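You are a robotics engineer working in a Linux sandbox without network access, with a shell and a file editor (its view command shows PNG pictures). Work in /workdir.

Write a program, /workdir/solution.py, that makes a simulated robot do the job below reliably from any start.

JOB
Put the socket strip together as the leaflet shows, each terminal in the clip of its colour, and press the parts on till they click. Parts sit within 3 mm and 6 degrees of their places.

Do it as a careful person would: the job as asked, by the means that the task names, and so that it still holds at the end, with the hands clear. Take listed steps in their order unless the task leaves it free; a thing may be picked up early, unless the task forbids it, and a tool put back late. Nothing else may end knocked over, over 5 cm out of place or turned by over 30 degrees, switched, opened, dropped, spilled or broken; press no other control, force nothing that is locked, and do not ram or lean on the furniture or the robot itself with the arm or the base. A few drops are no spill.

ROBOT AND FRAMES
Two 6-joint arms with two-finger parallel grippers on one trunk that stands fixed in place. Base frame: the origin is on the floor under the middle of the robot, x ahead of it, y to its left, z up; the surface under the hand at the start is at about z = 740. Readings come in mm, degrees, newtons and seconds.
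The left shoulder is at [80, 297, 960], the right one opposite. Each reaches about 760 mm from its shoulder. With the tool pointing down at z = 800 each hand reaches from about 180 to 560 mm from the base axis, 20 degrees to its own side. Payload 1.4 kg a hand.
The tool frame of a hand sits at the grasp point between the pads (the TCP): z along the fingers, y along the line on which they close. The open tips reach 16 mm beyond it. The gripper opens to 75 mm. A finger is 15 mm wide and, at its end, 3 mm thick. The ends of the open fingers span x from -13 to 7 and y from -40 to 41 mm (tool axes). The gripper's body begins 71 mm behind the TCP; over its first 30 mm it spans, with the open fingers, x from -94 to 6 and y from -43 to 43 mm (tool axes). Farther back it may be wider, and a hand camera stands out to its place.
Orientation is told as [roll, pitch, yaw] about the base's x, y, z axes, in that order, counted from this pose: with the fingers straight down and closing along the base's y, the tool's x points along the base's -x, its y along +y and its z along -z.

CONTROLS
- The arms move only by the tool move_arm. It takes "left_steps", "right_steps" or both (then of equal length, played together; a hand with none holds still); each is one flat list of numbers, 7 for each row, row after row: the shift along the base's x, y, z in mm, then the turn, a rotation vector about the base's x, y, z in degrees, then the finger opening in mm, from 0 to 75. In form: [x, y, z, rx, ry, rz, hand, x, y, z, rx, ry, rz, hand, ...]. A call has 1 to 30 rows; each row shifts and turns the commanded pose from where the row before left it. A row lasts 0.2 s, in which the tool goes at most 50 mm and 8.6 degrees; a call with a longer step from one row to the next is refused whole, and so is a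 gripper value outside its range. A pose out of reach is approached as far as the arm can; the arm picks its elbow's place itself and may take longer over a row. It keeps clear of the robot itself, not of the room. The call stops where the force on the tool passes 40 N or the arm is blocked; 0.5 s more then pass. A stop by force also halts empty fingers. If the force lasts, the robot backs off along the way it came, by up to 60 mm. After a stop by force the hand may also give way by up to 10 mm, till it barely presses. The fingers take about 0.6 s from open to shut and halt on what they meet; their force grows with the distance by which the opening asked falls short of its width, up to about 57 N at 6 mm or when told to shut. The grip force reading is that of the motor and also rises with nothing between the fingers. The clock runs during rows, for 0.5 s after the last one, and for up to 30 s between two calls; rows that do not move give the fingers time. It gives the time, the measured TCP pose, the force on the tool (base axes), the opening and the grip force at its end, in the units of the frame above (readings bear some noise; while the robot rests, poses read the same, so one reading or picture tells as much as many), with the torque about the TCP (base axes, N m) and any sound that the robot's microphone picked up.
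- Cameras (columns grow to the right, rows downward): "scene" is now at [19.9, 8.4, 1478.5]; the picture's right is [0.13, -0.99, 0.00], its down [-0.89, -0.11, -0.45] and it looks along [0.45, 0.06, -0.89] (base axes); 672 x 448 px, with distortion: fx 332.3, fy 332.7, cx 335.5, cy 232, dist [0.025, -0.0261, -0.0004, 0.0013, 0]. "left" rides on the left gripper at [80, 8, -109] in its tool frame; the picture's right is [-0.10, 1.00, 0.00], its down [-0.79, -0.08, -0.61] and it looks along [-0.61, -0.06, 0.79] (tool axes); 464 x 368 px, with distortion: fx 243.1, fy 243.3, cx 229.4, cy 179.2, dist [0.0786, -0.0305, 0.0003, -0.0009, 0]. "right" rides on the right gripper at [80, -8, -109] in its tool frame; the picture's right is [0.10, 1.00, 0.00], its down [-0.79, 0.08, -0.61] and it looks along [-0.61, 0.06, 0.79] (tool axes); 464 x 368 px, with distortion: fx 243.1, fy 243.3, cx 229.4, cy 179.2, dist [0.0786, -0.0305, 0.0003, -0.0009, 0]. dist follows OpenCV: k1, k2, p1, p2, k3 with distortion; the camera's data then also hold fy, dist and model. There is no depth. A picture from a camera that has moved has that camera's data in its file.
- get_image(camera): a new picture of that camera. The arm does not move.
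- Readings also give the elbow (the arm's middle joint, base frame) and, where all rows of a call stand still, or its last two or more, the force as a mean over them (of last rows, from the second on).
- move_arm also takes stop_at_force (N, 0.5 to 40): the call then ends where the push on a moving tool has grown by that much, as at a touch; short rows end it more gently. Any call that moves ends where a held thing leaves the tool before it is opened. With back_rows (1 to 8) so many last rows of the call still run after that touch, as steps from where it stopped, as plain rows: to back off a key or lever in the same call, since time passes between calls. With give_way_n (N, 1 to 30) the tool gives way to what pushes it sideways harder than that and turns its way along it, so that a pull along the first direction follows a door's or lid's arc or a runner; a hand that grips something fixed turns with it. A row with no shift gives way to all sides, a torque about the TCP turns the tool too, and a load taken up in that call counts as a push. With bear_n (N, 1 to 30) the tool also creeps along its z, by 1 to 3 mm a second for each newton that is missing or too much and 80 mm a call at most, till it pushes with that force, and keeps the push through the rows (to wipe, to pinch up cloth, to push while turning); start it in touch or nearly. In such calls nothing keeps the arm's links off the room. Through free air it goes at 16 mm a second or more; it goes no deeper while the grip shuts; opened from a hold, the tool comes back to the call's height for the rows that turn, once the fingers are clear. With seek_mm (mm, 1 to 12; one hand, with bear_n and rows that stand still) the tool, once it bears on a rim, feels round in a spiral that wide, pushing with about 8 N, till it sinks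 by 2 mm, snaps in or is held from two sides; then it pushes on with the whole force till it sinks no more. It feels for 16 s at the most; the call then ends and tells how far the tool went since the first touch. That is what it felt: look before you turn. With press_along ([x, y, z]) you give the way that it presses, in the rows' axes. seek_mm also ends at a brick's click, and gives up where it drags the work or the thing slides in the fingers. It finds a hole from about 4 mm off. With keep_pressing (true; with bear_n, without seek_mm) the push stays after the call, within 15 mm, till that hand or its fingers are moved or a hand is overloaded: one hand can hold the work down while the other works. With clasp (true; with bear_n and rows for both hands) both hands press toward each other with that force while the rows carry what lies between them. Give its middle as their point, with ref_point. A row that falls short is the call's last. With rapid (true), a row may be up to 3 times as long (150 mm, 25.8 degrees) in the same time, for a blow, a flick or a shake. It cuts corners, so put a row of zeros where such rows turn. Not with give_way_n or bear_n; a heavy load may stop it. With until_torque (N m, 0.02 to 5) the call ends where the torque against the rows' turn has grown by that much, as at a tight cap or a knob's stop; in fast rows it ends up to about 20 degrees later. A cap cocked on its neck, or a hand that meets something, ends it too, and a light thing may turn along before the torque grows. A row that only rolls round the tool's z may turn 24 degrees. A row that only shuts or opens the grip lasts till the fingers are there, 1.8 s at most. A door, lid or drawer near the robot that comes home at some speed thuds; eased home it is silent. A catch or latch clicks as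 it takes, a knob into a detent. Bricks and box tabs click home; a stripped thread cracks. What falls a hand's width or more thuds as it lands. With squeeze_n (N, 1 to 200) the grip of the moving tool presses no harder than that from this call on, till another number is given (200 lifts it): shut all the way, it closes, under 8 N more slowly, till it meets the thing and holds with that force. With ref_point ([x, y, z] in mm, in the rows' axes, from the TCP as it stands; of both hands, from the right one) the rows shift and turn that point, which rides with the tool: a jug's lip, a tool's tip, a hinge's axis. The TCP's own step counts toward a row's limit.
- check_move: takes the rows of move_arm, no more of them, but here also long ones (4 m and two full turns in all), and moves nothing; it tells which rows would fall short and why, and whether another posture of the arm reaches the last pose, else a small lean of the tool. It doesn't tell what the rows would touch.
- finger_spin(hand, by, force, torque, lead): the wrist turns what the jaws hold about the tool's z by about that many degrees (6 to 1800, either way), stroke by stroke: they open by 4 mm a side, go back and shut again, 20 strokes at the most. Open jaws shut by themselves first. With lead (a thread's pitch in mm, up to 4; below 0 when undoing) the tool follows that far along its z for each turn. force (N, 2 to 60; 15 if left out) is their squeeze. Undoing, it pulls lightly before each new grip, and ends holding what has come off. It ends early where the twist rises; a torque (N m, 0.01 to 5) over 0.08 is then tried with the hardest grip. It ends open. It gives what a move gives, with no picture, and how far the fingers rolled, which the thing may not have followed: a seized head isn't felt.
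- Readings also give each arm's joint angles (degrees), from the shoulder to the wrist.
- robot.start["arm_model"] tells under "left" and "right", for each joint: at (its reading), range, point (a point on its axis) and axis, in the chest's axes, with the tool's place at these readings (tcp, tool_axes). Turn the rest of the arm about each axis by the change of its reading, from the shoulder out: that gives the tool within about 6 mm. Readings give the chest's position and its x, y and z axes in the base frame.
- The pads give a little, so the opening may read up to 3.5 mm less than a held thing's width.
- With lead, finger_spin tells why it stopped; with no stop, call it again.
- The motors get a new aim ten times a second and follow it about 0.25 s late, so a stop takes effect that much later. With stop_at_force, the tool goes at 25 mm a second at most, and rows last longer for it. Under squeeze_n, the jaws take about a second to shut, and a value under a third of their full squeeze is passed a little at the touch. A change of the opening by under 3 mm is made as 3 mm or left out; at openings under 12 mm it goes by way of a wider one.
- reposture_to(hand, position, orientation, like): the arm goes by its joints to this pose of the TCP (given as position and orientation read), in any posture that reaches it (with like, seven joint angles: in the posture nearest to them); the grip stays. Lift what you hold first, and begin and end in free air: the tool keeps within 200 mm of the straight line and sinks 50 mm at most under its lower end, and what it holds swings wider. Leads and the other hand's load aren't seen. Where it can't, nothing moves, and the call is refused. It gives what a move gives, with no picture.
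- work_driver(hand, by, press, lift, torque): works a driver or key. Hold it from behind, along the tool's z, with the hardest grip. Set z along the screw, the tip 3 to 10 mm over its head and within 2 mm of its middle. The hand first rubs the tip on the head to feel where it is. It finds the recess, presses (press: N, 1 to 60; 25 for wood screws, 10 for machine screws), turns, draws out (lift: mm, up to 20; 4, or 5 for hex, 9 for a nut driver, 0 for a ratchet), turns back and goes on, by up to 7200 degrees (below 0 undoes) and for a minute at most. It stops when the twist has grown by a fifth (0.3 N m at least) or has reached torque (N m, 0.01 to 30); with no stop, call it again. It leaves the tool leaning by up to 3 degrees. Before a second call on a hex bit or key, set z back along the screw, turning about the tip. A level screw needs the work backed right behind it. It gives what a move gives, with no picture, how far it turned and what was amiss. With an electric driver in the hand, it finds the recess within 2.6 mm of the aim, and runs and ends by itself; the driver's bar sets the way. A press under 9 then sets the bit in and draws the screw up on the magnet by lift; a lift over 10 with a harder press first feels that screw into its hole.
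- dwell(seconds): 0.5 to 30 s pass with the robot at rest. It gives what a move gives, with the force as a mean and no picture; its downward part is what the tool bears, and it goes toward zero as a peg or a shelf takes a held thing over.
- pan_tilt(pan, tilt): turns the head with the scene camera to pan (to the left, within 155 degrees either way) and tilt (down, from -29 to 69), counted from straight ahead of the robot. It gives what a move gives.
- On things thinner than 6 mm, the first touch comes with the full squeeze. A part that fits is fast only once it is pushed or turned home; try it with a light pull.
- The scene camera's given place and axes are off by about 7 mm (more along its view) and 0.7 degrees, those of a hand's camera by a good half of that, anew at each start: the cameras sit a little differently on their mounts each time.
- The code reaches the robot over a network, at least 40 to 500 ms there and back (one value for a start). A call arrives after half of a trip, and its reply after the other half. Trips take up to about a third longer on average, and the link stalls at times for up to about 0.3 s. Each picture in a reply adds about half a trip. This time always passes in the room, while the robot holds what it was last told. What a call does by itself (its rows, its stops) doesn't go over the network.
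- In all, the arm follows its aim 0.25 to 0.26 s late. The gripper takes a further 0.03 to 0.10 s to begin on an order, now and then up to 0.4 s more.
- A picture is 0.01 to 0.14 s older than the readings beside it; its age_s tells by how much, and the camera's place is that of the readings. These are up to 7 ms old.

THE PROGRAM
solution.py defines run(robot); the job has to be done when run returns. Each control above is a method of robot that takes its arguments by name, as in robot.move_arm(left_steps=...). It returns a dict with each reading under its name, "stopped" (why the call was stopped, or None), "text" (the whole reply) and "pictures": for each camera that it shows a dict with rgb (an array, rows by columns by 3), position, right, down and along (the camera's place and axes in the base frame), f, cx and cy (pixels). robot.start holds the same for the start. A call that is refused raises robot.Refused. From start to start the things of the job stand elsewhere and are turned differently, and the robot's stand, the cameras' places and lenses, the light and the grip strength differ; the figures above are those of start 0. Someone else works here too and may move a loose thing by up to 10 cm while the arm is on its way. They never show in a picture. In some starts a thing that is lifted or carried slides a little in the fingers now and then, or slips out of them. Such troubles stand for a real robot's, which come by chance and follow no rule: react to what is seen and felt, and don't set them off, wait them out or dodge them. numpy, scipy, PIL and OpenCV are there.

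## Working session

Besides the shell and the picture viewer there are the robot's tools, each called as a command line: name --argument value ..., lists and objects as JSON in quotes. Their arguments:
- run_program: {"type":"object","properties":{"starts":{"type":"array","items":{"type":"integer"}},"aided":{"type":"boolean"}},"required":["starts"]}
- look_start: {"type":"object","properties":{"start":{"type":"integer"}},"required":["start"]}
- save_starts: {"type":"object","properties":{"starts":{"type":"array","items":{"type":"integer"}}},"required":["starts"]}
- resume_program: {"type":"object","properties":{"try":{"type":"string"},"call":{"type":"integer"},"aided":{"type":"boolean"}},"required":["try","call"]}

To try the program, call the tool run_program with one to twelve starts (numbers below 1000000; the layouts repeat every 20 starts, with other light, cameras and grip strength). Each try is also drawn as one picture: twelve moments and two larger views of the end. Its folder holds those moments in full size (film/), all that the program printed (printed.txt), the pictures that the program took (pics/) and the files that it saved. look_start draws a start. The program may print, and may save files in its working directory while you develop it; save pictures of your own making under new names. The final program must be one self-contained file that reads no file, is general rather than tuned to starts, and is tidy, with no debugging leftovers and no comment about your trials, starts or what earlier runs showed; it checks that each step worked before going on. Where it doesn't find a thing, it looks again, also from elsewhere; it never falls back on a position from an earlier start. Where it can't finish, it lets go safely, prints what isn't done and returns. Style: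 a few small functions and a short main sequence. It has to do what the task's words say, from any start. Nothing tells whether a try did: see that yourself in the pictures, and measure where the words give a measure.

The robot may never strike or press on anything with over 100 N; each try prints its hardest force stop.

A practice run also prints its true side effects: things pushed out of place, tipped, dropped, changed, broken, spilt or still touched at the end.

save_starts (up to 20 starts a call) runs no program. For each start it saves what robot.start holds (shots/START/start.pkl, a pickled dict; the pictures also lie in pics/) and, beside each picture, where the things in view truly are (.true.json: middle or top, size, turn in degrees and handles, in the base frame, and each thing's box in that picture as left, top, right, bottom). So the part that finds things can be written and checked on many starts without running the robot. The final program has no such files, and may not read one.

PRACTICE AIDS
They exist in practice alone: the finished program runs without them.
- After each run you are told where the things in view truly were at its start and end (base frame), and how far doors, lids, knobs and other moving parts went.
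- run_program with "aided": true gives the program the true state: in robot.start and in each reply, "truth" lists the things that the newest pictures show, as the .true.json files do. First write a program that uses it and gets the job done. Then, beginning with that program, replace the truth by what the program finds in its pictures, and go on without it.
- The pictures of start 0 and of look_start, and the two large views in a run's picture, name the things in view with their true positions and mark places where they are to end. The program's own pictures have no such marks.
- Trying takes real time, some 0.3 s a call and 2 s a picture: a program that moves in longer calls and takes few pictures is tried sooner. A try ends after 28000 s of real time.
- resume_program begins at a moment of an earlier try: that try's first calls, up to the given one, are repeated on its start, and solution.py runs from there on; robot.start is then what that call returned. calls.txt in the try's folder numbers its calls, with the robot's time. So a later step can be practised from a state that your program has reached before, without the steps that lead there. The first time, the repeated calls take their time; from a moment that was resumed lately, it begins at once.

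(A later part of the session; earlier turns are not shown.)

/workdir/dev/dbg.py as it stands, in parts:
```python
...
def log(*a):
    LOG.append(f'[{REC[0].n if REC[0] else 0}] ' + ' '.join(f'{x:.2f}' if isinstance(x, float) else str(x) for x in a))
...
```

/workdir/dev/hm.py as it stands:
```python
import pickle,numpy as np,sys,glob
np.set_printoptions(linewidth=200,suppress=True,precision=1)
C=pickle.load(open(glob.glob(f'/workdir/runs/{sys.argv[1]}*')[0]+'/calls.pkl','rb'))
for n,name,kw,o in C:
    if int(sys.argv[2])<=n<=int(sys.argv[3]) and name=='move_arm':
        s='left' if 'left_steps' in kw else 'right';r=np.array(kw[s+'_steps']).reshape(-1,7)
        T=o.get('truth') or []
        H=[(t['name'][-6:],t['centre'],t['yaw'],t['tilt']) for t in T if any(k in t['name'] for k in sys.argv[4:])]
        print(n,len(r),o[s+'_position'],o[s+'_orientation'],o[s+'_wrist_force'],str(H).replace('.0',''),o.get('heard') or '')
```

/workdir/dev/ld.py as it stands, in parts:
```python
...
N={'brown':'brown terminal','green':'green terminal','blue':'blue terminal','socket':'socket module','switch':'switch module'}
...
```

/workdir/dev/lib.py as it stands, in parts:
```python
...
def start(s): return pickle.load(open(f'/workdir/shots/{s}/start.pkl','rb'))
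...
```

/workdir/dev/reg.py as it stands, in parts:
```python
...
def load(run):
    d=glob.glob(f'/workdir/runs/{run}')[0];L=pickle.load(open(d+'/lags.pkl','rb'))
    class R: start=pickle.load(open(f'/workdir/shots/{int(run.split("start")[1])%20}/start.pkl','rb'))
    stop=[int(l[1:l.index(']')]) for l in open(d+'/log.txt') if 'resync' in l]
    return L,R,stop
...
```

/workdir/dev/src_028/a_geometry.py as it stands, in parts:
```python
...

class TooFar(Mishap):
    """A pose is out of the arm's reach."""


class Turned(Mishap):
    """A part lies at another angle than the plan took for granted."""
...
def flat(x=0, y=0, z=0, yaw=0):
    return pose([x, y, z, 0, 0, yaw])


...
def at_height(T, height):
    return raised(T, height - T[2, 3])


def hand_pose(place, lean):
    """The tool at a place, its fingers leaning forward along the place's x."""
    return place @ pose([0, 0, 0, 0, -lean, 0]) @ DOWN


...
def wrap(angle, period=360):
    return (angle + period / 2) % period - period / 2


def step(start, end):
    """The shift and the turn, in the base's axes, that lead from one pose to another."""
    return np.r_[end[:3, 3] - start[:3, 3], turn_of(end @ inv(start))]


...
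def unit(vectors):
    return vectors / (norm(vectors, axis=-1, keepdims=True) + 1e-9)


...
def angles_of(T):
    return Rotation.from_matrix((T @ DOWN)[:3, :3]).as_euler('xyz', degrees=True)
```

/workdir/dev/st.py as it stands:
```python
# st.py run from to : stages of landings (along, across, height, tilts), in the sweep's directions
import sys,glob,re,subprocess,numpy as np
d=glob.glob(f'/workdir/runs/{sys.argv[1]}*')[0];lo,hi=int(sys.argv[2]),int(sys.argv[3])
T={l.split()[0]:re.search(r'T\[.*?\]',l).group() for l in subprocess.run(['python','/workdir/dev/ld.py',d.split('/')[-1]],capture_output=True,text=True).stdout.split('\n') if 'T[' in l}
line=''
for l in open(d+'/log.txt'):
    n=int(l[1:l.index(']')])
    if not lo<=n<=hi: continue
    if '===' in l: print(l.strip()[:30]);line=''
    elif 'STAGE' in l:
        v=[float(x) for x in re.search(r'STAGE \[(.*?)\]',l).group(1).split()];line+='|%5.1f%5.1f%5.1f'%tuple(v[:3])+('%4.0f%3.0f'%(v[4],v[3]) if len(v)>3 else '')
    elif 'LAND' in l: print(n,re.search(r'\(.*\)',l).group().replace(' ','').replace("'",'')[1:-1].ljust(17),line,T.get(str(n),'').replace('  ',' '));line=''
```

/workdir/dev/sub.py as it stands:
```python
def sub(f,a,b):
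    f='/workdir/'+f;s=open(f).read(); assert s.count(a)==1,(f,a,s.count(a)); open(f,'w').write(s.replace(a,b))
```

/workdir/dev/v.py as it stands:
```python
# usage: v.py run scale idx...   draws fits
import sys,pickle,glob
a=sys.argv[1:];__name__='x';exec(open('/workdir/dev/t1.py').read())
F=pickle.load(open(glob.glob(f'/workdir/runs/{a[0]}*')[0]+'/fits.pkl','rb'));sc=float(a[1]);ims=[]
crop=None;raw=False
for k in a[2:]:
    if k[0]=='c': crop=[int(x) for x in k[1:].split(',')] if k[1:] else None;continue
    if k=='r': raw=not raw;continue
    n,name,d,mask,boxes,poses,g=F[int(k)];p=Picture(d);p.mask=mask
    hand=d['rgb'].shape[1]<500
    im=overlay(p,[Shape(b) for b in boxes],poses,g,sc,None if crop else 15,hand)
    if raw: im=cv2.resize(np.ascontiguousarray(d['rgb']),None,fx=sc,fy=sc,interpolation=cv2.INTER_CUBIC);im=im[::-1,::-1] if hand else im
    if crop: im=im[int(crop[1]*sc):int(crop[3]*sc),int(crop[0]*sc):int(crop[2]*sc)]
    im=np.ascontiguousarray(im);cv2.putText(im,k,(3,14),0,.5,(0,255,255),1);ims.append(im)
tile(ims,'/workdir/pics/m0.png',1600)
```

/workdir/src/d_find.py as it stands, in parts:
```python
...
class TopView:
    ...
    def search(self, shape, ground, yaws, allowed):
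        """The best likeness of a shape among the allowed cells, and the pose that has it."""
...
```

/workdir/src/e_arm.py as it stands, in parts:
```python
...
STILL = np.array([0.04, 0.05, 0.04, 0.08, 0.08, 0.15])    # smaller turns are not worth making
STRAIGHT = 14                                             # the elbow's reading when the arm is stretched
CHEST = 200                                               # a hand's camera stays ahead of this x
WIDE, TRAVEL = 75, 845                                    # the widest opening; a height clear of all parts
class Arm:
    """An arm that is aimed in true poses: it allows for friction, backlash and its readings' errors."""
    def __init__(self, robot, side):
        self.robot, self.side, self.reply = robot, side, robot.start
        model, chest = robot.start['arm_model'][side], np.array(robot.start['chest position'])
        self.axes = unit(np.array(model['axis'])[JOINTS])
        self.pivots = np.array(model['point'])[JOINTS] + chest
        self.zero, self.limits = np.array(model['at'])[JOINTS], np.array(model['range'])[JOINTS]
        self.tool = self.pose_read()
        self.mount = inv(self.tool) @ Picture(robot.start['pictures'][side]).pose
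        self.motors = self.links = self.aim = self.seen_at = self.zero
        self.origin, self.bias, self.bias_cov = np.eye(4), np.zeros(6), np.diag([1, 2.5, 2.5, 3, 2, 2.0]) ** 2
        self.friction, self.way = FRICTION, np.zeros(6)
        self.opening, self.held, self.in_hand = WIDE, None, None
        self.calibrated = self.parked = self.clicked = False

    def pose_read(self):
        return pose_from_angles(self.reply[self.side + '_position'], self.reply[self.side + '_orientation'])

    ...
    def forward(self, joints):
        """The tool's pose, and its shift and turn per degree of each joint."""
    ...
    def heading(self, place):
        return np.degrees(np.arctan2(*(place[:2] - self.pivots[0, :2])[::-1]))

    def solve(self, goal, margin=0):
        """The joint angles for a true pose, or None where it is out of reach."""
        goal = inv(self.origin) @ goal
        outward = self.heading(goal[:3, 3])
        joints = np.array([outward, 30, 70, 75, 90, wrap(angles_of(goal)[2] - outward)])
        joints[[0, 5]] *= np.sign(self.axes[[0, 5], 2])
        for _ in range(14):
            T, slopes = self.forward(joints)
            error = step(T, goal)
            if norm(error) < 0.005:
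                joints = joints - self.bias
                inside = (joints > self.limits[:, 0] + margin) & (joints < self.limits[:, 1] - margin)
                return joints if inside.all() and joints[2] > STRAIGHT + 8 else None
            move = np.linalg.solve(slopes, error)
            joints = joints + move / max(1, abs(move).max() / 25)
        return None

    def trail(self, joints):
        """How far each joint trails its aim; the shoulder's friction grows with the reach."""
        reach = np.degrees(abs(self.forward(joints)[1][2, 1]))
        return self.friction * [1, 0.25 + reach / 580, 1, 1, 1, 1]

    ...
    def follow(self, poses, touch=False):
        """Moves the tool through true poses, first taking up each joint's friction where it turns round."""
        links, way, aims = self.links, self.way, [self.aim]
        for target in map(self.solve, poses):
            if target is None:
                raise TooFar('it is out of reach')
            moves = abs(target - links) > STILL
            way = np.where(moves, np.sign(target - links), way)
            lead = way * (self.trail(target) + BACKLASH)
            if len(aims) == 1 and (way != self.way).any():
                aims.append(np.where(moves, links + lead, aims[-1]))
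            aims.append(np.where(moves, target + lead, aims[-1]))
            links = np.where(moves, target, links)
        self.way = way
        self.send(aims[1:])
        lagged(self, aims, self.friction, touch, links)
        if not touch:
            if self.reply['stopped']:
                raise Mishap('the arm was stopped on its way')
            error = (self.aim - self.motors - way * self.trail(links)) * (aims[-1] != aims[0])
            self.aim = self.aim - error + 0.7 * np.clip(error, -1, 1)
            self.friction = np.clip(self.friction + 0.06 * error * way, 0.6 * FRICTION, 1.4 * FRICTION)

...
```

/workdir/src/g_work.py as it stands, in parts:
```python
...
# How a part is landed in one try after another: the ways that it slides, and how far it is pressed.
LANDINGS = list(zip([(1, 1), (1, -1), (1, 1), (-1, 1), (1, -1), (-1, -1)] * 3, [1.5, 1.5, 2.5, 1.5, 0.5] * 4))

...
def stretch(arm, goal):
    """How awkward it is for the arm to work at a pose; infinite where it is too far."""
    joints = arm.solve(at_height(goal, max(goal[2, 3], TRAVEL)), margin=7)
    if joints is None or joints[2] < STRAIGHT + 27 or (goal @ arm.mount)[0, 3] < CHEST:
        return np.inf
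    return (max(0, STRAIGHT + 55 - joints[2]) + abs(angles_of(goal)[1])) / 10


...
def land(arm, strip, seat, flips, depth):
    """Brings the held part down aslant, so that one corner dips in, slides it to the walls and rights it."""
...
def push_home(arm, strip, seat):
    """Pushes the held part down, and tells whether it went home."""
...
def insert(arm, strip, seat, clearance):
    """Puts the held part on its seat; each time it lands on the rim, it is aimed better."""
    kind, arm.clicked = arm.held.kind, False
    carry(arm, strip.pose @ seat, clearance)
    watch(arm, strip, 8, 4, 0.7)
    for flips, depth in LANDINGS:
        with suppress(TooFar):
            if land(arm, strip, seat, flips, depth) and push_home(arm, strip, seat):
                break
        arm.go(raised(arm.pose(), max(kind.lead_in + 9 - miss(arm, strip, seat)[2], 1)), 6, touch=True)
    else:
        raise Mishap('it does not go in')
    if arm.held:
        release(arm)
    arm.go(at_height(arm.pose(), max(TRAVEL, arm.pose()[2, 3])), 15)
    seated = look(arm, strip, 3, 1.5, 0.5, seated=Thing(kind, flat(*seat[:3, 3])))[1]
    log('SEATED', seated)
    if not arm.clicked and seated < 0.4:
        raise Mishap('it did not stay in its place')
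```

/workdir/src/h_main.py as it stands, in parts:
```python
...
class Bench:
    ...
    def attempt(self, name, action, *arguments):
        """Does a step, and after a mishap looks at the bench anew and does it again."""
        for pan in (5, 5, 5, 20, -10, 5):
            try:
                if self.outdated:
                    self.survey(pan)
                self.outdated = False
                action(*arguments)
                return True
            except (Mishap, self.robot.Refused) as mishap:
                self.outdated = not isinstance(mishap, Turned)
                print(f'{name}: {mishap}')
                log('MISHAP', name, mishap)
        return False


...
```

```bash
cd /workdir && python dev/v.py 030_start31 1.3 c0,0,464,368 257 258 259 && python dev/st.py 030_start13 433 620 | cut -c1-220; python dev/st.py 030_start20 408 620| cut -c1-220; python dev/st.py 030_start34 364 620| cut -c1-220; python dev/st.py 030_start19 334 480| cut -c1-220; python dev/hm.py 030_start31 586 592 housing cover
```

```text
[433] === fit cover right 4.54
452 00d1.5,-1,1,3.3   | -4.1 -4.5  4.8  -3 -4| -3.5 -3.7  2.7  -3 -4|  0.4 -2.0  2.5  -3 -4|  1.7 -0.3  2.3  -3 -4|  4.7  4.5  0.1  -0 -0|  3.8  3.4  1.3  -1 -1 T[ -0.0 -1.0 13.0]
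462 01d1.5,-1,-1,0.0  | -4.1 -3.1  5.4  -3 -4| -3.4 -4.4  2.5  -3 -4|  0.3 -6.3  2.3  -3 -4|  0.1 -1.0  3.6  -3 -3|  0.1 -0.6  3.9  -0  1|  1.6 -0.8  3.4  -0  0 T[ -1.0  2.0 17.0]
472 00d2.5,-1,1,1.7   | -4.8 -3.5  4.5  -3 -4| -4.0 -3.4  2.4  -3 -4|  1.5 -2.1  1.9  -3 -5|  1.9 -0.5  2.3  -3 -3|  3.9  3.8  0.2  -0 -0|  3.0  2.7  0.6  -0 -1 T[ 0.0  0.0 13.0]
482 10d1.5,1,1,2.5    | -4.0 -5.7  4.7  -3 -4| -5.4 -4.8  2.9  -3 -4| -2.1 -3.4  4.1  -2 -4| -2.3 -1.1  3.0  -2 -3| -0.5  2.7  2.7   1  0|  0.2  2.8  3.3   1 -0 T[ -0.8  4.0 16.0]
492 01d0.5,-1,-1,1.9  | -3.8 -4.4  7.5  -3 -4| -4.1 -3.9  1.3  -3 -4|  0.9 -5.9  1.3  -3 -4|  0.6 -1.8  2.3  -3 -3|  1.0 -0.4  2.5  -0  1|  2.3 -0.8  1.9  -0  1 T[ -1.0  1.0 16.0]
502 11d1.5,1,-1,3.8   | -2.5 -2.9  6.0  -3 -4| -3.2 -3.7  3.0  -3 -4| -1.4 -3.6  3.4  -2 -4| -1.0 -3.7  3.6  -2 -2|  0.8 -0.6  3.4   1  1|  0.5 -1.7  2.8   0  0 T[ -0.9  2.0 16.0]
512 00d1.5,-1,1,0.0   | -5.7 -4.1  6.0  -3 -4| -4.6 -4.5  0.3  -3 -4|  1.9 -2.2  0.7  -3 -4|  2.1  0.6 -1.9  -3 -3|  3.1  2.6 -2.6  -0  0|  2.1  1.7 -2.6  -1 -0 T[ 0.1  1.0 10.0]
530 01d2.5,-1,-1,1.6  | -0.9 -5.9  8.7  -4 -4| -2.6 -4.3  3.5  -3 -4| -0.8 -5.8  3.1  -2 -4| -1.1 -3.8  4.6  -3 -2| -0.7 -3.0  4.9  -0  1|  1.3 -3.6  4.2  -1  1 T[ -0.8  4.0 16.0]
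540 00d1.5,-1,1,3.0   | -4.1 -4.9  4.6  -3 -4| -4.8 -5.0 -2.1  -3 -4|  1.2 -3.0 -1.0  -3 -4|  2.8 -0.4 -1.2  -3 -3|  3.5  1.6 -3.5  -0  1|  2.3  1.2 -2.8  -1 -0 T[ 1.1  0.9 12.0]
550 10d0.5,1,1,1.1    | -7.6  0.1 11.1  -2 -5| -2.4 -5.6  3.0  -3 -4|  1.3 -5.4  2.3  -2 -4|  0.3  0.4  0.4  -3 -4|  0.8  1.1  0.6   0  0|  1.3  0.6  1.1   0 -0 T[ 1.0 -0.1 14.0]
560 01d1.5,-1,-1,2.6  | -5.8 -3.0  6.0  -3 -4| -2.6 -5.7  3.4  -3 -4| -0.2 -6.8  3.4  -3 -4| -0.1 -0.9  4.3  -3 -3|  0.2 -0.0  4.5  -1  1|  1.2 -0.4  3.4  -0  1 T[ 0.2  3.0 17.0]
570 11d1.5,1,-1,3.7   | -2.6 -1.5  4.1  -3 -4| -3.2 -2.8  3.2  -3 -4| -1.9 -4.1  4.5  -2 -3| -0.9 -3.1  4.2  -2 -2|  0.9 -0.8  4.2   1  1| -0.0 -1.1  3.1   1  0 T[ 0.2  3.0 16.0]
580 00d2.5,-1,1,1.2   | -3.9 -4.2  4.2  -3 -4| -4.2 -4.5  1.4  -3 -4|  0.3 -2.8  1.3  -3 -4|  1.8  0.3  1.6  -3 -4|  4.3  4.3 -0.0  -0 -0|  3.5  3.6  0.7  -1 -1 T[ 0.0  0.0 14.0]
590 01d1.5,-1,-1,1.7  | -6.7 -2.5  6.8  -3 -4| -3.3 -5.1  2.4  -3 -4|  1.1 -6.0  1.6  -3 -4|  0.3 -1.1  3.0  -3 -3|  2.5  0.3  2.9  -1  1|  3.6 -0.7  1.9  -0  1 T[ -2.9  1.2 16.0]
600 00d0.5,-1,1,1.1   | -4.3 -4.3  5.4  -3 -4| -4.9 -5.0  0.3  -3 -4|  2.1 -1.4  0.1  -3 -4|  1.8  1.0 -1.6  -3 -3|  1.9  0.9 -4.8   0  0|  1.8  0.7 -5.0  -0 -0 T[ 0.0  0.0  8.0]
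[408] === fit cover right 3.39
427 00d1.5,-1,1,0.3   | -3.5 -3.2  6.6  -3 -4| -3.3 -4.0  2.6  -3 -4|  0.2 -1.7  2.7  -2 -4|  1.6  0.7 -0.0  -2 -3|  2.7  1.6 -0.4  -0  1|  2.4  1.7  0.3  -1  0 T[ 0.0  0.0 13.0]
437 01d1.5,-1,-1,2.4  | -4.4 -5.5  7.6  -3 -4| -5.2 -4.2  1.5  -3 -4|  0.8 -6.1  1.5  -2 -4|  0.4 -4.4  3.4  -3 -3|  0.6 -2.8  2.5  -0  1|  0.9 -2.6  2.0  -0  1 T[ -0.4  5.0 17.0]
447 00d2.5,-1,1,2.1   | -3.4 -3.7  4.4  -3 -4| -3.9 -4.7  2.1  -3 -4| -0.7 -3.8  1.9  -2 -4|  1.6 -1.0  1.4  -3 -3|  3.0  1.5  1.8  -0 -0|  2.8  1.3  2.8  -0 -0 T[ 0.1 -1.0 16.0]
457 10d1.5,1,1,2.7    | -3.8 -4.7  6.6  -3 -4| -4.7 -4.7  2.2  -3 -4| -1.4 -3.6  3.8  -2 -4|  1.1  0.1 -1.1  -3 -3|  1.1 -0.1 -1.6  -0  0|  1.4 -0.2 -1.6  -0  0 T[ -0.1  1.0 14.0]
467 01d0.5,-1,-1,2.7  | -3.0 -5.8  9.2  -3 -4| -4.5 -3.4  2.0  -3 -4|  0.3 -5.4  1.4  -2 -4|  0.3 -0.3  3.1  -3 -3|  1.0  0.3  2.4  -0 -0|  1.9 -0.2  2.2  -0 -0 T[ -1.2  1.9 17.0]
477 11d1.5,1,-1,4.7   | -5.3 -4.6  7.5  -3 -4| -3.2 -3.5  2.4  -3 -4| -2.3 -4.5  3.6  -2 -3| -1.5 -2.9  3.7  -2 -2|  0.1 -1.4  4.3   1  1|  0.1 -1.5  2.8   0  0 T[ -1.2  1.9 17.0]
487 00d1.5,-1,1,1.9   | -5.5 -4.2  6.3  -3 -4| -4.2 -3.9  2.1  -3 -4| -0.1 -4.0  2.2  -3 -4|  1.4 -2.3  1.6  -3 -3|  3.1  0.9  2.3  -0  0|  3.0  0.9  3.1  -1 -0 T[ -0.8 -2.1 16.0]
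497 01d2.5,-1,-1,0.9  | -3.8 -5.0  7.0  -3 -4| -3.9 -4.0  1.7  -3 -4|  1.1 -6.0  2.0  -3 -4|  1.3  0.2  3.2  -3 -3|  1.3  0.6  2.2  -1 -0|  2.1  0.1  2.0  -1 -0 T[ -0.1  1.0 17.0]
507 00d1.5,-1,1,0.0   | -4.7 -4.6  6.1  -3 -4| -3.6 -3.9  2.1  -3 -4| -0.6 -3.1  1.7  -2 -4|  0.1 -1.6  1.5  -3 -3|  2.7  2.3 -5.4   0 -0|  2.9  1.4 -6.3  -1 -0 T[ -1.0 -0.1  7.0]
[364] === fit cover right 3.00
383 00d1.5,-1,1,1.7   | -6.2 -3.1  6.2  -3 -4| -4.1 -4.2  2.7  -3 -4|  0.7 -2.0  2.0  -2 -4| -0.0 -1.1  2.1  -3 -3|  2.8  3.5  0.1   0 -0|  2.8  3.4  1.0  -1 -1 T[ -1.0 -0.0 13.0]
393 01d1.5,-1,-1,0.4  | -4.3 -4.1  7.0  -3 -4| -2.9 -5.2  2.3  -3 -3|  0.6 -5.4  2.4  -3 -4|  0.8 -4.4  4.2  -3 -3|  1.4 -3.0  4.7  -0  1|  1.8 -2.9  3.3  -1  1 T[ -1.1  4.0 16.0]
403 00d2.5,-1,1,2.5   | -3.9 -3.5  6.6  -3 -4| -4.5 -4.3  1.8  -3 -4| -0.4 -3.4  2.2  -3 -4|  1.3 -0.9  1.6  -2 -3|  3.0  2.7  1.9   0 -0|  2.8  2.3  2.9  -1 -1 T[ -1.0 -1.0 15.0]
413 10d1.5,1,1,0.6    | -4.8 -3.5  6.1  -3 -4| -4.5 -3.0  1.9  -3 -5| -3.6 -2.6  3.5  -2 -5| -0.8  0.7  1.2  -3 -4|  0.5  0.7 -1.7   0  1|  0.5  0.7 -0.6   0 -0 T[ 0.0  0.0 14.0]
423 01d0.5,-1,-1,1.0  | -6.8 -2.4  4.6  -2 -4| -3.0 -5.2  2.9  -3 -4|  0.8 -6.7  2.7  -3 -4|  1.3 -1.8  4.2  -3 -3|  1.4 -1.1  4.9  -0  1|  1.6 -1.2  3.2  -0  1 T[ -0.0  1.0 17.0]
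433 11d1.5,1,-1,0.8   | -6.0 -4.7  7.3  -3 -4| -5.1 -5.0  1.9  -3 -4| -1.9 -6.1  3.4  -2 -3| -1.2 -3.5  3.4  -2 -2|  1.0  1.4  0.2   0  1|  0.8  1.1 -1.5  -0  0 T[ 1.0  0.0 14.0]
443 00d1.5,-1,1,1.6   | -5.9 -3.8  6.4  -3 -4| -5.4 -4.7  1.0  -3 -4|  0.4 -3.4  0.8  -2 -4|  0.8 -1.8  1.3  -2 -3|  3.4  3.1  1.7   0  0|  2.8  3.0  3.2  -1 -0 T[ -2.0  0.0 16.0]
453 01d2.5,-1,-1,0.7  | -4.6 -2.8  4.6  -3 -4| -2.7 -4.8  2.9  -3 -4|  0.5 -6.2  2.5  -2 -4|  0.7 -4.3  4.5  -3 -2|  1.6 -3.1  4.8  -0  1|  2.7 -2.3  3.1  -1  1 T[ -1.0  3.0 16.0]
463 00d1.5,-1,1,0.5   | -3.5 -5.2  7.1  -3 -4| -4.2 -4.2  1.8  -3 -4|  0.8 -2.8  1.5  -2 -4|  1.4  0.6  1.4  -3 -3|  1.9  2.2 -3.8   0 -0|  2.0  1.4 -9.0  -0 -0 T[ 0.0  0.0  4.0]
[334] === fit rocker left 3.10
359 00d1.5,1,1,4.7    | -3.7 -4.1  5.9  -9 -5| -4.0 -5.0 -0.3  -9 -5|  2.0 -2.8 -0.2  -9 -5|  3.6 -0.5 -0.6 -10 -4|  3.9  1.6 -0.3  -0  0|  3.3  1.4  0.0  -1 -0 T[ -2.0 -1.8  6.0]
369 01d1.5,1,-1,0.8   | -3.6 -4.8  6.0  -9 -5| -3.9 -3.0  0.1  -9 -5| -0.4 -3.7  0.0  -9 -5|  1.4 -1.0  0.9  -9 -4|  6.0  0.9  0.9  -1  1|  5.5 -0.2  0.6  -1  0 T[ 6.0  0.1  6.0]
379 00d2.5,1,1,6.3    | -3.5 -4.2  5.5  -9 -5| -3.8 -5.3 -0.6  -9 -5| -2.3 -4.4 -0.5  -8 -5| -2.9 -3.9 -0.7  -8 -3| -0.4  4.5 -0.1   0  0| -0.1  4.0  0.4   0 -0 T[ -3.8 -4.8  6.0]
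389 10d1.5,1,1,4.7    | -2.6 -4.7  5.7  -9 -5| -3.6 -5.8 -0.2  -9 -5| -1.7 -3.5 -0.0  -8 -5| -2.0 -3.0 -0.1  -8 -3| -0.7  1.7  0.3   0  0| -0.9  1.4  0.6   0 -0 T[ -3.6 -4.7  6.0]
399 01d0.5,1,-1,0.6   | -4.1 -3.8  7.6  -9 -5| -3.4 -4.2  0.0  -9 -5| -0.1 -3.9  0.1  -8 -5| -0.1 -3.6  1.2  -9 -3|  2.4 -1.1  1.5   0  1|  2.0 -2.0  0.3  -0  1 T[ 2.7  2.0  6.0]
409 11d1.5,1,-1,0.4   | -2.8 -4.3  6.3  -9 -5| -3.1 -3.9  0.2  -9 -5| -0.5 -4.2  0.2  -9 -5|  0.9 -2.2  1.3  -9 -4|  2.4 -0.8  1.5  -0  1|  2.1 -1.4  0.6  -0  1 T[ 1.8  2.1  6.0]
419 00d1.5,1,1,3.7    | -2.6 -5.8  6.2  -9 -5| -3.1 -5.9 -0.5  -9 -5| -2.6 -6.0 -0.3  -8 -5| -3.0 -4.9 -0.4  -8 -3| -0.5  2.4  0.2   0  1| -0.6  2.0  0.5  -0 -0 T[ -1.8 -2.5  5.0]
429 01d2.5,1,-1,0.8   | -4.6 -4.4  4.2  -9 -5| -4.5 -4.2 -0.2  -9 -5| -0.1 -5.0  0.1  -9 -5|  1.5 -3.0  1.2  -9 -4|  1.4 -2.4  1.3  -0  2|  1.6 -2.9  0.7   0  1 T[ 0.6  4.0  6.0]
439 00d1.5,1,1,4.4    | -2.9 -4.1  6.6  -9 -5| -3.4 -4.6 -0.5  -9 -5|  0.2 -4.1 -0.4  -8 -5| -0.2 -3.4 -0.3  -9 -4| -0.0  4.0  0.1   0  0| -0.2  3.7  0.5  -0 -1 T[ 1.2 -2.5  5.0]
449 10d0.5,1,1,3.9    | -4.0 -4.6  6.2  -9 -5| -4.1 -3.8 -0.4  -9 -5| -0.9 -3.2 -0.2  -8 -5| -0.7 -2.1 -0.3  -8 -3| -0.1  4.3 -0.1   1  0| -0.6  4.2  0.1   0 -1 T[ 1.0 -1.1  5.0]
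459 01d1.5,1,-1,0.4   | -3.7 -7.1  7.0  -9 -5| -3.5 -4.3  0.0  -9 -5| -0.7 -5.0  0.1  -8 -5| -0.7 -4.7  0.9  -9 -4|  1.1 -1.9  1.1   0  1|  0.8 -2.6  0.1   0  0 T[ 1.3  3.2  6.0]
469 11d1.5,1,-1,0.3   | -5.1 -4.4  7.2  -9 -5| -3.6 -4.0 -0.3  -9 -5|  0.3 -4.5  0.2  -8 -5|  0.4 -3.6  0.9  -9 -3|  1.1 -1.2  1.1   0  1|  1.2 -1.7  0.3   0  1 T[ 1.5  2.2  6.0]
479 00d2.5,1,1,0.7    | -3.5 -4.3  5.8  -9 -5| -3.7 -4.8 -0.4  -9 -4| -2.7 -4.2 -0.2  -8 -5| -3.0 -3.2 -0.5  -8 -4|  0.8  1.6 -4.2   1  1|  0.3  1.3 -3.8   0 -0 T[ -0.2 -0.1  1.0]
586 8 [545.1, 143.6, 822.7] [4.9, -19.6, -99.8] [-8.8, 2.0, 0.0] [('ousing', [543, 141, 759], -97, 0), (' frame', [543, 141, 806], -97, 4)] 
587 14 [546.3, 139.3, 821.8] [0.8, -17.1, -98.5] [-9.7, 3.6, -0.1] [('ousing', [544, 140, 759], -98, 0), (' frame', [544, 140, 806], -97, 1)] 
588 6 [547.6, 142.5, 823.7] [2.1, -17.2, -98.8] [9.0, -2.7, 0.8] [('ousing', [544, 140, 759], -98, 0), (' frame', [544, 140, 806], -97, 0)] 
590 5 [547.7, 143.9, 835.1] [2.0, -16.8, -99.0] [0.3, 0.0, -3.4] [('ousing', [544, 140, 759], -98, 0), (' frame', [545, 141, 817], -97, 0)] 
591 4 [563.6, 145.3, 841.1] [0.6, -20.5, -98.7] [-6.7, 2.5, -0.6] [('ousing', [543, 140, 759], -97, 0), (' frame', [547, 146, 809], -97, 5)] 
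```

View /workdir/pics/m0.png

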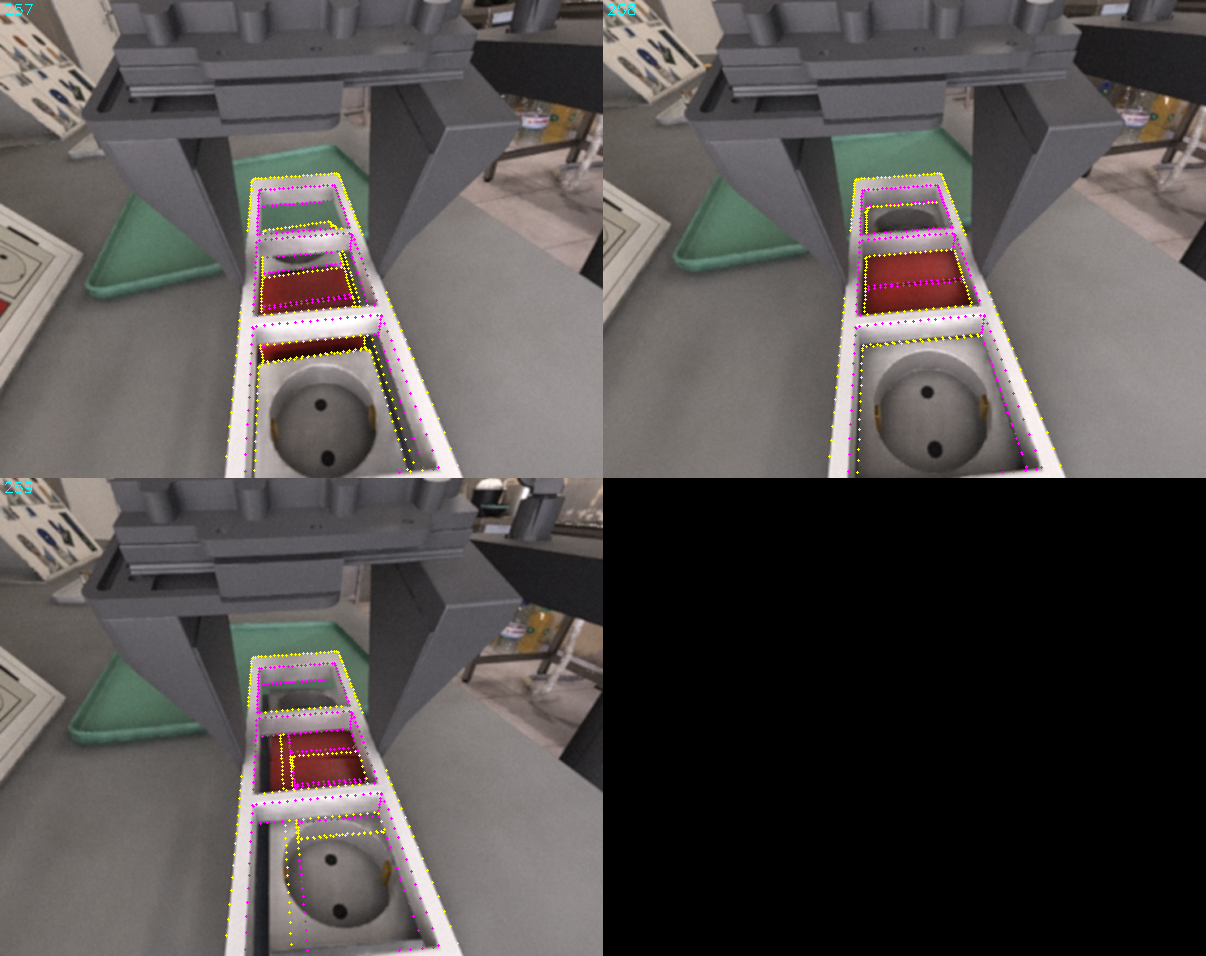

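```bash
cd /workdir && python - <<'E'
import pickle,numpy as np
np.set_printoptions(linewidth=200,suppress=True,precision=1)
C=pickle.load(open('runs/030_start31/calls.pkl','rb'));L={l['n']:l for l in pickle.load(open('runs/030_start31/lags.pkl','rb'))}
for n,name,kw,o in C:
    if 578<=n:
        T=[(t['centre'],t['tilt']) for t in o.get('truth',[]) if 'cover' in t['name']]
        if name=='move_arm': print(n,len(list(kw.values())[0])//7,o['left_position'],o['left_orientation'],o['left_joint angles'],L[n]['lag'] if n in L else '',T)
        else: print(n,name,T)
E
```

```text
578 9 [425.7, 137.1, 847.8] [1.2, -17.2, -89.5] [23.2, 29.7, 0.0, 96.6, 45.5, 74.8, -65.0] [-0.3 -1.  -1.1  1.   0.4  0.5] [([424.0, 137.0, 830.0], 0)]
579 7 [545.2, 144.5, 844.2] [1.1, -17.5, -98.4] [17.0, 59.7, 0.0, 44.9, 71.6, 72.9, -80.7] [-0.   0.9  0.2  0.  -0.2 -0.7] [([542.0, 142.0, 828.0], 1)]
580 get_image [([542.0, 142.0, 828.0], 1)]
581 5 [542.6, 147.2, 838.9] [5.7, -19.8, -100.3] [16.1, 52.3, 0.0, 60.3, 59.4, 71.0, -81.9] [-0.4 -2.2  1.7 -1.2 -0.6 -0.8] [([540.0, 144.0, 821.0], 5)]
582 get_image [([540.0, 144.0, 821.0], 5)]
583 5 [540.6, 147.5, 829.6] [6.1, -20.0, -100.7] [16.1, 51.7, 0.0, 63.5, 56.4, 70.9, -82.1] [-0.4 -1.7  0.6 -0.4 -0.4 -0.5] [([538.0, 144.0, 811.0], 5)]
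584 6 [539.3, 148.4, 825.1] [5.7, -19.9, -99.9] [16.1, 51.9, 0.0, 64.2, 55.7, 71.0, -81.5] [-0.4  1.9  0.8 -1.1  0.8  0.4] [([537.0, 145.0, 809.0], 5)]
585 8 [539.3, 140.9, 825.1] [6.0, -19.3, -100.3] [17.1, 52.1, 0.0, 63.8, 55.4, 71.7, -80.7] [ 0.6  1.9 -0.8 -0.9  0.2  0.8] [([539.0, 141.0, 808.0], 5)]
586 8 [545.1, 143.6, 822.7] [4.9, -19.6, -99.8] [16.5, 54.8, 0.0, 59.2, 58.4, 71.2, -81.2] [-0.3  1.6 -0.7 -0.4 -0.7 -0.9] [([543.0, 141.0, 806.0], 4)]
587 14 [546.3, 139.3, 821.8] [0.8, -17.1, -98.5] [17.6, 61.7, 0.0, 46.0, 68.6, 73.2, -80.3] [ 0.5  1.8 -0.7 -0.2  0.8  0.5] [([544.0, 140.0, 806.0], 1)]
588 6 [547.6, 142.5, 823.7] [2.1, -17.2, -98.8] [17.2, 59.8, 0.0, 49.3, 66.1, 73.3, -80.5] [-0.3 -1.2  1.5 -1.2  0.7 -0.8] [([544.0, 140.0, 806.0], 0)]
589 get_image [([544.0, 140.0, 806.0], 0)]
590 5 [547.7, 143.9, 835.1] [2.0, -16.8, -99.0] [17.2, 59.5, 0.0, 47.2, 68.7, 73.7, -80.8] [-0.2 -1.8  0.  -0.1  0.4 -0.5] [([545.0, 141.0, 817.0], 0)]
591 4 [563.6, 145.3, 841.1] [0.6, -20.5, -98.7] [15.3, 71.5, 0.0, 22.5, 82.9, 69.8, -82.8] [-0.2  1.1  0.7  2.4 -0.7 -0.8] [([547.0, 146.0, 809.0], 5)]
592 get_image [([549.0, 145.0, 809.0], 5)]
```

```bash
cd /workdir && cat > dev/ls.py <<'E'
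# ls.py runs... : landing outcomes by kind and variant
import sys,glob,re,collections
LI={'terminal':4.5,'grommet':22,'carrier':6,'socket':16,'switch':16,'rocker':6,'cover':14.5}
S=collections.defaultdict(lambda:collections.defaultdict(lambda:[0,0]));N=collections.defaultdict(list)
for r in sys.argv[1:]:
  for d in sorted(glob.glob(f'/workdir/runs/{r}*')):
    seq=[];k=None
    for l in list(open(d+'/log.txt'))+['===']:
        if '===' in l or 'MISHAP' in l:
            for i,v in enumerate(seq):
                s=S[k]['first' if i==0 else v];s[1]+=1;s[0]+=i==len(seq)-1 and ok
            if seq: N[k].append(len(seq))
            seq=[];ok=False;k=([x for x in LI if x in l]+[None])[0]
        elif 'LAND' in l: seq.append(re.search(r"\('(.*?)'",l).group(1))
        elif 'SEATED' in l: ok=True
for k in LI: print(k,' '.join(f'{v}:{a}/{b}' for v,(a,b) in sorted(S[k].items())),'| tries',sorted(n for n in N[k] if n>1))
E
python dev/ls.py 029 030; for s in 13 20 34 10 15 16 19 21 25 29; do echo "# $s"; python dev/ld.py 030_start$s | sed -n '/fit cover/,$p' | grep "'00" | cut -c1-130; done
```

```text
terminal 00d2.5:1/4 01d0.5:1/1 01d1.5:3/7 10d1.5:2/3 first:47/54 | tries [2, 2, 2, 3, 4, 4, 5]
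grommet 00d2.5:1/2 01d0.5:0/1 01d1.5:3/5 10d1.5:0/1 11d1.5:1/1 first:30/35 | tries [2, 2, 2, 3, 6]
carrier first:15/15 | tries []
socket 10d1.5:1/1 first:29/30 | tries [2]
switch first:15/15 | tries []
rocker 00d1.5:0/2 00d2.5:3/8 01d0.5:0/1 01d1.5:5/13 01d2.5:0/1 10d0.5:0/1 10d1.5:4/5 11d1.5:0/2 first:18/30 | tries [2, 2, 2, 2, 2, 3, 3, 4, 4, 4, 4, 13]
cover 00d0.5:1/1 00d1.5:2/6 00d2.5:1/5 01d0.5:0/3 01d1.5:0/6 01d2.5:0/3 10d0.5:0/1 10d1.5:0/3 11d1.5:0/4 first:10/15 | tries [3, 9, 9, 15]
# 13
452 ('00d1.5', -1, 1, 3.3) est [ -0.1  -0.0  14.9   0.3] F 1.3 T[ -0.0  -1.0  13.0] yaw 0 tilt 1 | 186 0.40 0.88
472 ('00d2.5', -1, 1, 1.7) est [ -0.2   0.7  14.3   1.2] F 1.3 T[  0.0   0.0  13.0] yaw -1 tilt 1 | 193 0.39 0.93
512 ('00d1.5', -1, 1, 0.0) est [ -2.0   1.7  11.9   0.2] F 1.1 T[  0.1   1.0  10.0] yaw 0 tilt 2 | 208 0.23 0.84
540 ('00d1.5', -1, 1, 3.0) est [  0.7   1.1  15.0   0.2] F 0.4 T[  1.1   0.9  12.0] yaw 0 tilt 2 | 216 0.31 0.85
580 ('00d2.5', -1, 1, 1.2) est [ -1.8   0.2  13.8   1.6] F 1.3 T[  0.0   0.0  14.0] yaw -1 tilt 1 | 229 0.59 0.84
600 ('00d0.5', -1, 1, 1.1) est [ -2.6   1.2   9.1   1.1] F-1.6 T[  0.0   0.0   8.0] yaw 0 tilt 2 | 236 0.32 0.86
# 20
427 ('00d1.5', -1, 1, 0.3) est [ -1.1   0.6  13.6  -0.9] F 1.6 T[  0.0   0.0  13.0] yaw 0 tilt 1 | 182 0.12 0.84
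447 ('00d2.5', -1, 1, 2.1) est [ -2.0  -2.0  14.7  -0.2] F 2.7 T[  0.1  -1.0  16.0] yaw 0 tilt 1 | 189 0.12 0.90
487 ('00d1.5', -1, 1, 1.9) est [ -1.9  -2.1  15.0  -0.3] F 2.4 T[ -0.8  -2.1  16.0] yaw 0 tilt 1 | 203 0.07 0.92
507 ('00d1.5', -1, 1, 0.0) est [ -2.9   1.4   8.2   0.1] F-0.6 T[ -1.0  -0.1   7.0] yaw -1 tilt 0 | 210 0.31 0.93
# 34
383 ('00d1.5', -1, 1, 1.7) est [ -0.7   0.3  14.2  -0.2] F 1.9 T[ -1.0  -0.0  13.0] yaw 0 tilt 1 | 183 0.72 0.94
403 ('00d2.5', -1, 1, 2.5) est [ -2.9  -1.8  13.9  -0.6] F 3.8 T[ -1.0  -1.0  15.0] yaw -1 tilt 1 | 188 0.50 0.89
443 ('00d1.5', -1, 1, 1.6) est [ -2.6   0.6  16.8  -0.3] F 3.4 T[ -2.0   0.0  16.0] yaw 0 tilt 1 | 199 0.13 0.81
463 ('00d1.5', -1, 1, 0.5) est [ -0.3   0.8   3.2   0.3] F-2.3 T[  0.0   0.0   4.0] yaw 0 tilt 0 | 204 0.73 0.96
# 10
398 ('00d1.5', -1, 1, 2.4) est [  1.8   1.4   6.2   0.5] F-0.4 T[  0.0   0.0   7.0] yaw 0 tilt 0 | 191 0.41 0.87
# 15
444 ('00d1.5', -1, 1, 0.7) est [  0.3   0.8   3.7  -0.1] F-1.2 T[  1.0  -1.0   6.0] yaw 0 tilt 0 | 195 0.68 0.96
# 16
419 ('00d1.5', -1, 1, 0.9) est [  0.7   1.2   4.3  -0.2] F-1.3 T[ -0.1   1.0   4.0] yaw 0 tilt 0 | 203 0.78 0.94
# 19
543 ('00d1.5', -1, 1, 5.3) est [ -4.5  -0.3   0.4  -0.1] F-0.5 T[  0.0   0.0   6.0] yaw 0 tilt 0 | 210 0.81 0.95
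# 21
465 ('00d1.5', -1, 1, 1.0) est [  1.9   1.1   5.0   0.2] F-1.2 T[  0.0   0.0   6.0] yaw 0 tilt 1 | 204 0.60 0.96
# 25
422 ('00d1.5', -1, 1, 0.5) est [  1.0   1.0   4.4  -0.2] F-2.4 T[ -0.0  -1.0   5.0] yaw 0 tilt 1 | 198 0.60 0.96
# 29
450 ('00d1.5', -1, 1, 0.7) est [ -0.1   0.9   3.4  -0.1] F-1.1 T[  0.0   0.0   4.0] yaw 0 tilt 0 | 193 0.78 0.91
```

```bash
cd /workdir && python - <<'E'
import pickle,numpy as np
for run,a,b in (('030_start16',181,209),('029_start11',177,197)):
  C=pickle.load(open(f'runs/{run}/calls.pkl','rb'))
  for n,name,kw,o in C:
    if a<=n<=b and name=='move_arm':
        T=[(t['centre'],t['yaw'],t['tilt']) for t in o.get('truth',[]) if 'carrier' in t['name']]
        print(n,len(list(kw.values())[0])//7,o['time'],o['left_position'],o['left_gripper_width'],o['left_finger_force'],T,o.get('heard') or '',(o['stopped'] or '')[:40])
E
grep -c WIDER runs/030*/log.txt; grep -h "WIDER" runs/030*/log.txt | grep ", 4) " | head -20
```

```text
181 7 361.6 [453.4, 328.1, 770.6] 74.8 0.1 [([451.0, 327.0, 751.0], -85.0, 0)]  
183 5 364.1 [453.1, 328.2, 770.3] 57.8 59.9 [([452.0, 327.0, 751.0], -85.0, 0)]  
184 7 365.9 [454.6, 328.8, 826.3] 1.5 0.0 [([438.0, 325.0, 751.0], -88.0, 0)]  stopped in row 7 (left hand): the held t
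185 4 367.2 [453.8, 327.8, 843.7] 0.0 45.6 [([438.0, 325.0, 751.0], -88.0, 0)]  
186 15 371.0 [232.7, 471.7, 950.2] 0.0 45.9 [([438.0, 325.0, 751.0], -88.0, 0)]  
189 16 391.7 [437.8, 324.4, 842.6] 75.0 0.0 [([438.0, 325.0, 751.0], -88.0, 0)]  
191 8 394.5 [439.7, 326.0, 793.6] 75.0 0.1 [([438.0, 325.0, 751.0], -88.0, 0)]  
193 6 396.9 [439.0, 327.4, 770.9] 75.0 0.0 [([438.0, 325.0, 751.0], -88.0, 0)]  
195 5 399.3 [439.3, 327.4, 770.6] 57.8 60.0 [([439.0, 325.0, 751.0], -88.0, 0)]  
196 7 401.5 [436.5, 327.4, 824.5] 18.5 0.1 [([434.0, 326.0, 751.0], -89.0, 0)]  stopped in row 7 (left hand): the held t
197 4 402.9 [435.9, 326.8, 844.8] 0.0 45.0 [([434.0, 326.0, 751.0], -89.0, 0)]  
198 15 406.6 [232.6, 472.1, 947.3] 0.0 45.6 [([434.0, 326.0, 751.0], -89.0, 0)]  
201 16 427.8 [436.5, 324.2, 844.2] 75.0 0.0 [([434.0, 326.0, 751.0], -89.0, 0)]  
203 8 430.8 [435.5, 327.6, 793.8] 75.0 0.0 [([434.0, 326.0, 751.0], -89.0, 0)]  
205 6 433.0 [435.4, 328.9, 770.0] 75.0 0.0 [([434.0, 326.0, 751.0], -89.0, 0)]  
207 5 435.3 [435.1, 329.1, 769.5] 57.8 60.0 [([434.0, 326.0, 751.0], -89.0, 0)]  
208 7 437.4 [433.5, 329.1, 824.1] 57.8 59.6 [([432.0, 326.0, 805.0], -89.0, 0)]  
209 12 440.5 [378.2, 48.4, 824.5] 57.8 60.2 [([377.0, 52.0, 804.0], -97.0, 1)]  
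177 4 328.7 [612.3, 434.3, 773.8] 25.2 0.0 [([611.0, 456.0, 751.0], -76.0, 0)]  
179 5 331.2 [612.1, 434.9, 773.9] 8.7 51.4 [([611.0, 455.0, 751.0], -76.0, 0)]  
180 7 333.2 [611.4, 435.5, 831.2] 0.0 37.4 [([611.0, 445.0, 751.0], -88.0, 0)]  stopped in row 7 (left hand): the held t
181 4 334.6 [611.4, 434.5, 852.0] 0.0 38.3 [([611.0, 445.0, 751.0], -88.0, 0)]  
182 14 338.1 [252.2, 468.2, 952.0] 0.0 37.7 [([611.0, 445.0, 751.0], -88.0, 0)]  
185 14 358.4 [606.9, 420.8, 844.5] 33.9 0.1 [([611.0, 445.0, 751.0], -88.0, 0)]  
187 8 361.1 [606.5, 422.9, 793.3] 24.9 0.1 [([611.0, 445.0, 751.0], -88.0, 0)]  
189 6 363.6 [608.6, 423.3, 770.7] 24.9 0.1 [([611.0, 445.0, 751.0], -88.0, 0)]  
191 4 366.0 [609.2, 423.5, 770.9] 24.9 0.0 [([611.0, 445.0, 751.0], -88.0, 0)]  
193 4 368.2 [610.4, 421.9, 774.8] 24.9 0.0 [([611.0, 445.0, 751.0], -88.0, 0)]  
195 5 371.0 [610.5, 421.4, 775.3] 8.7 50.7 [([611.0, 446.0, 751.0], -87.0, 0)]  
196 6 372.9 [607.8, 420.4, 827.8] 8.7 50.9 [([608.0, 445.0, 803.0], -87.0, 1)]  
197 13 376.1 [418.5, 139.8, 830.1] 8.7 51.1 [([423.0, 170.0, 809.0], -92.0, 1)]  
runs/030_start10/log.txt:3
runs/030_start13/log.txt:0
runs/030_start15/log.txt:1
runs/030_start16/log.txt:2
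runs/030_start17/log.txt:0
runs/030_start19/log.txt:1
runs/030_start20/log.txt:1
runs/030_start21/log.txt:1
runs/030_start25/log.txt:1
runs/030_start29/log.txt:1
runs/030_start31/log.txt:1
runs/030_start34/log.txt:0
[334] WIDER (4, 1.5, 4) [0.74 0.4 ] [0.75 0.71]
[346] WIDER (2, 1, 4) [0.7 0.4] [0.69 0.82]
```

```bash
cd /workdir && cp -r src dev/src_030 && python - <<'E'
exec(open('dev/sub.py').read())
s=open('src/e_arm.py').read()
a=s.index('    def solve(');b=s.index('    def trail(')
s=s[:a]+'''    def solve(self, goal, margin=2):
        """The joint angles that come nearest to a true pose, and whether they reach it."""
        goal = inv(self.origin) @ goal
        outward = self.heading(goal[:3, 3])
        joints = np.array([outward, 30, 70, 75, 90, wrap(angles_of(goal)[2] - outward)])
        joints[[0, 5]] *= np.sign(self.axes[[0, 5], 2])
        low, high = self.limits.T + [[margin], [-margin]]
        for _ in range(14):
            T, slopes = self.forward(joints + self.bias)
            error = step(T, goal)
            move = np.linalg.solve(slopes, error)
            move = np.linalg.lstsq(slopes * np.where(move > 0, joints < high, joints > low), error, rcond=None)[0]
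            if norm(move) < 0.002:
                break
            joints = np.clip(joints + move / max(1, abs(move).max() / 25), low, high)
        return joints, norm(error) < 0.1

'''+s[b:]
open('src/e_arm.py','w').write(s)
sub('src/e_arm.py','''        for target in map(self.solve, poses):
            if target is None:
                raise TooFar('it is out of reach')
''','''        for target, _ in map(self.solve, poses):
''')
sub('src/e_arm.py','''STRAIGHT = 14                                             # the elbow's reading when the arm is stretched
''','''BENT = 34                                                 # with a straighter elbow the readings are too far off
''')
sub('src/e_arm.py','''        self.tool = self.pose_read()
''','''        self.limits[2, 0] = BENT
        self.tool = self.pose_read()
''')
sub('src/a_geometry.py','''class TooFar(Mishap):
    """A pose is out of the arm's reach."""


''','')
sub('src/g_work.py','''    joints = arm.solve(at_height(goal, max(goal[2, 3], TRAVEL)), margin=7)
    if joints is None or joints[2] < STRAIGHT + 27 or (goal @ arm.mount)[0, 3] < CHEST:
        return np.inf
    return (max(0, STRAIGHT + 55 - joints[2]) + abs(angles_of(goal)[1])) / 10
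''','''    joints, reached = arm.solve(at_height(goal, max(goal[2, 3], TRAVEL)), margin=7)
    if not reached or (goal @ arm.mount)[0, 3] < CHEST:
        return np.inf
    return (max(0, 2 * BENT - joints[2]) + abs(angles_of(goal)[1])) / 10
''')
sub('src/g_work.py','''        with suppress(TooFar):
            if land(arm, strip, seat, flips, depth) and push_home(arm, strip, seat):
                break
''','''        if land(arm, strip, seat, flips, depth) and push_home(arm, strip, seat):
            break
''')
sub('src/g_work.py','''LANDINGS = list(zip([(1, 1), (1, -1), (1, 1), (-1, 1), (1, -1), (-1, -1)] * 3, [1.5, 1.5, 2.5, 1.5, 0.5] * 4))''',
'''LANDINGS = list(zip([(1, 1), (1, 1), (1, -1), (1, 1), (-1, 1)] * 3, [1.5, 0.5, 1, 2] * 4))''')
sub('src/h_main.py','for pan in (5, 5, 5, 20, -10, 5):','for pan in (5, 5, 5, 20, -10) * 2:')
E
cat > /tmp/t.py <<'E'
exec(open('/workdir/dev/lib.py').read())
old={};exec(''.join(open(f).read() for f in sorted(glob.glob('/workdir/dev/src_030/[a-g]*.py'))),old)
class R: start=start(0)
rng=np.random.default_rng(0);n=0;t1=t2=0;E=[]
for side in('left','right'):
    a=Arm(R,side);b=old['Arm'](R,side);a.bias=b.bias=rng.normal(size=6)
    for i in range(400):
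        g=hand_pose(flat(rng.uniform(250,650),rng.uniform(-200,500)*(1 if side=='left' else -1),845,rng.uniform(-140,140)),rng.uniform(15,35))
        t=time.time();s1=stretch(a,g);t1+=time.time()-t;t=time.time();s2=old['stretch'](b,g);t2+=time.time()-t
        if (s1<np.inf)!=(s2<np.inf): print('differs',g[:3,3],angles_of(g),s1,s2)
        if s1<np.inf:
            n+=1;h=flat(*unit(g[:2,3]-a.pivots[0,:2])*35)@g;j,ok=a.solve(h)
            if not ok: E.append(step(a.forward(j+a.bias)[0],h))
print(n,t1,t2,len(E));print(np.abs(E).max(0))
E
python /tmp/t.py
```

```text
358 6.717959880828857 6.343250513076782 45
[ 6.35  3.63  1.18  4.87  5.95  3.52]
```

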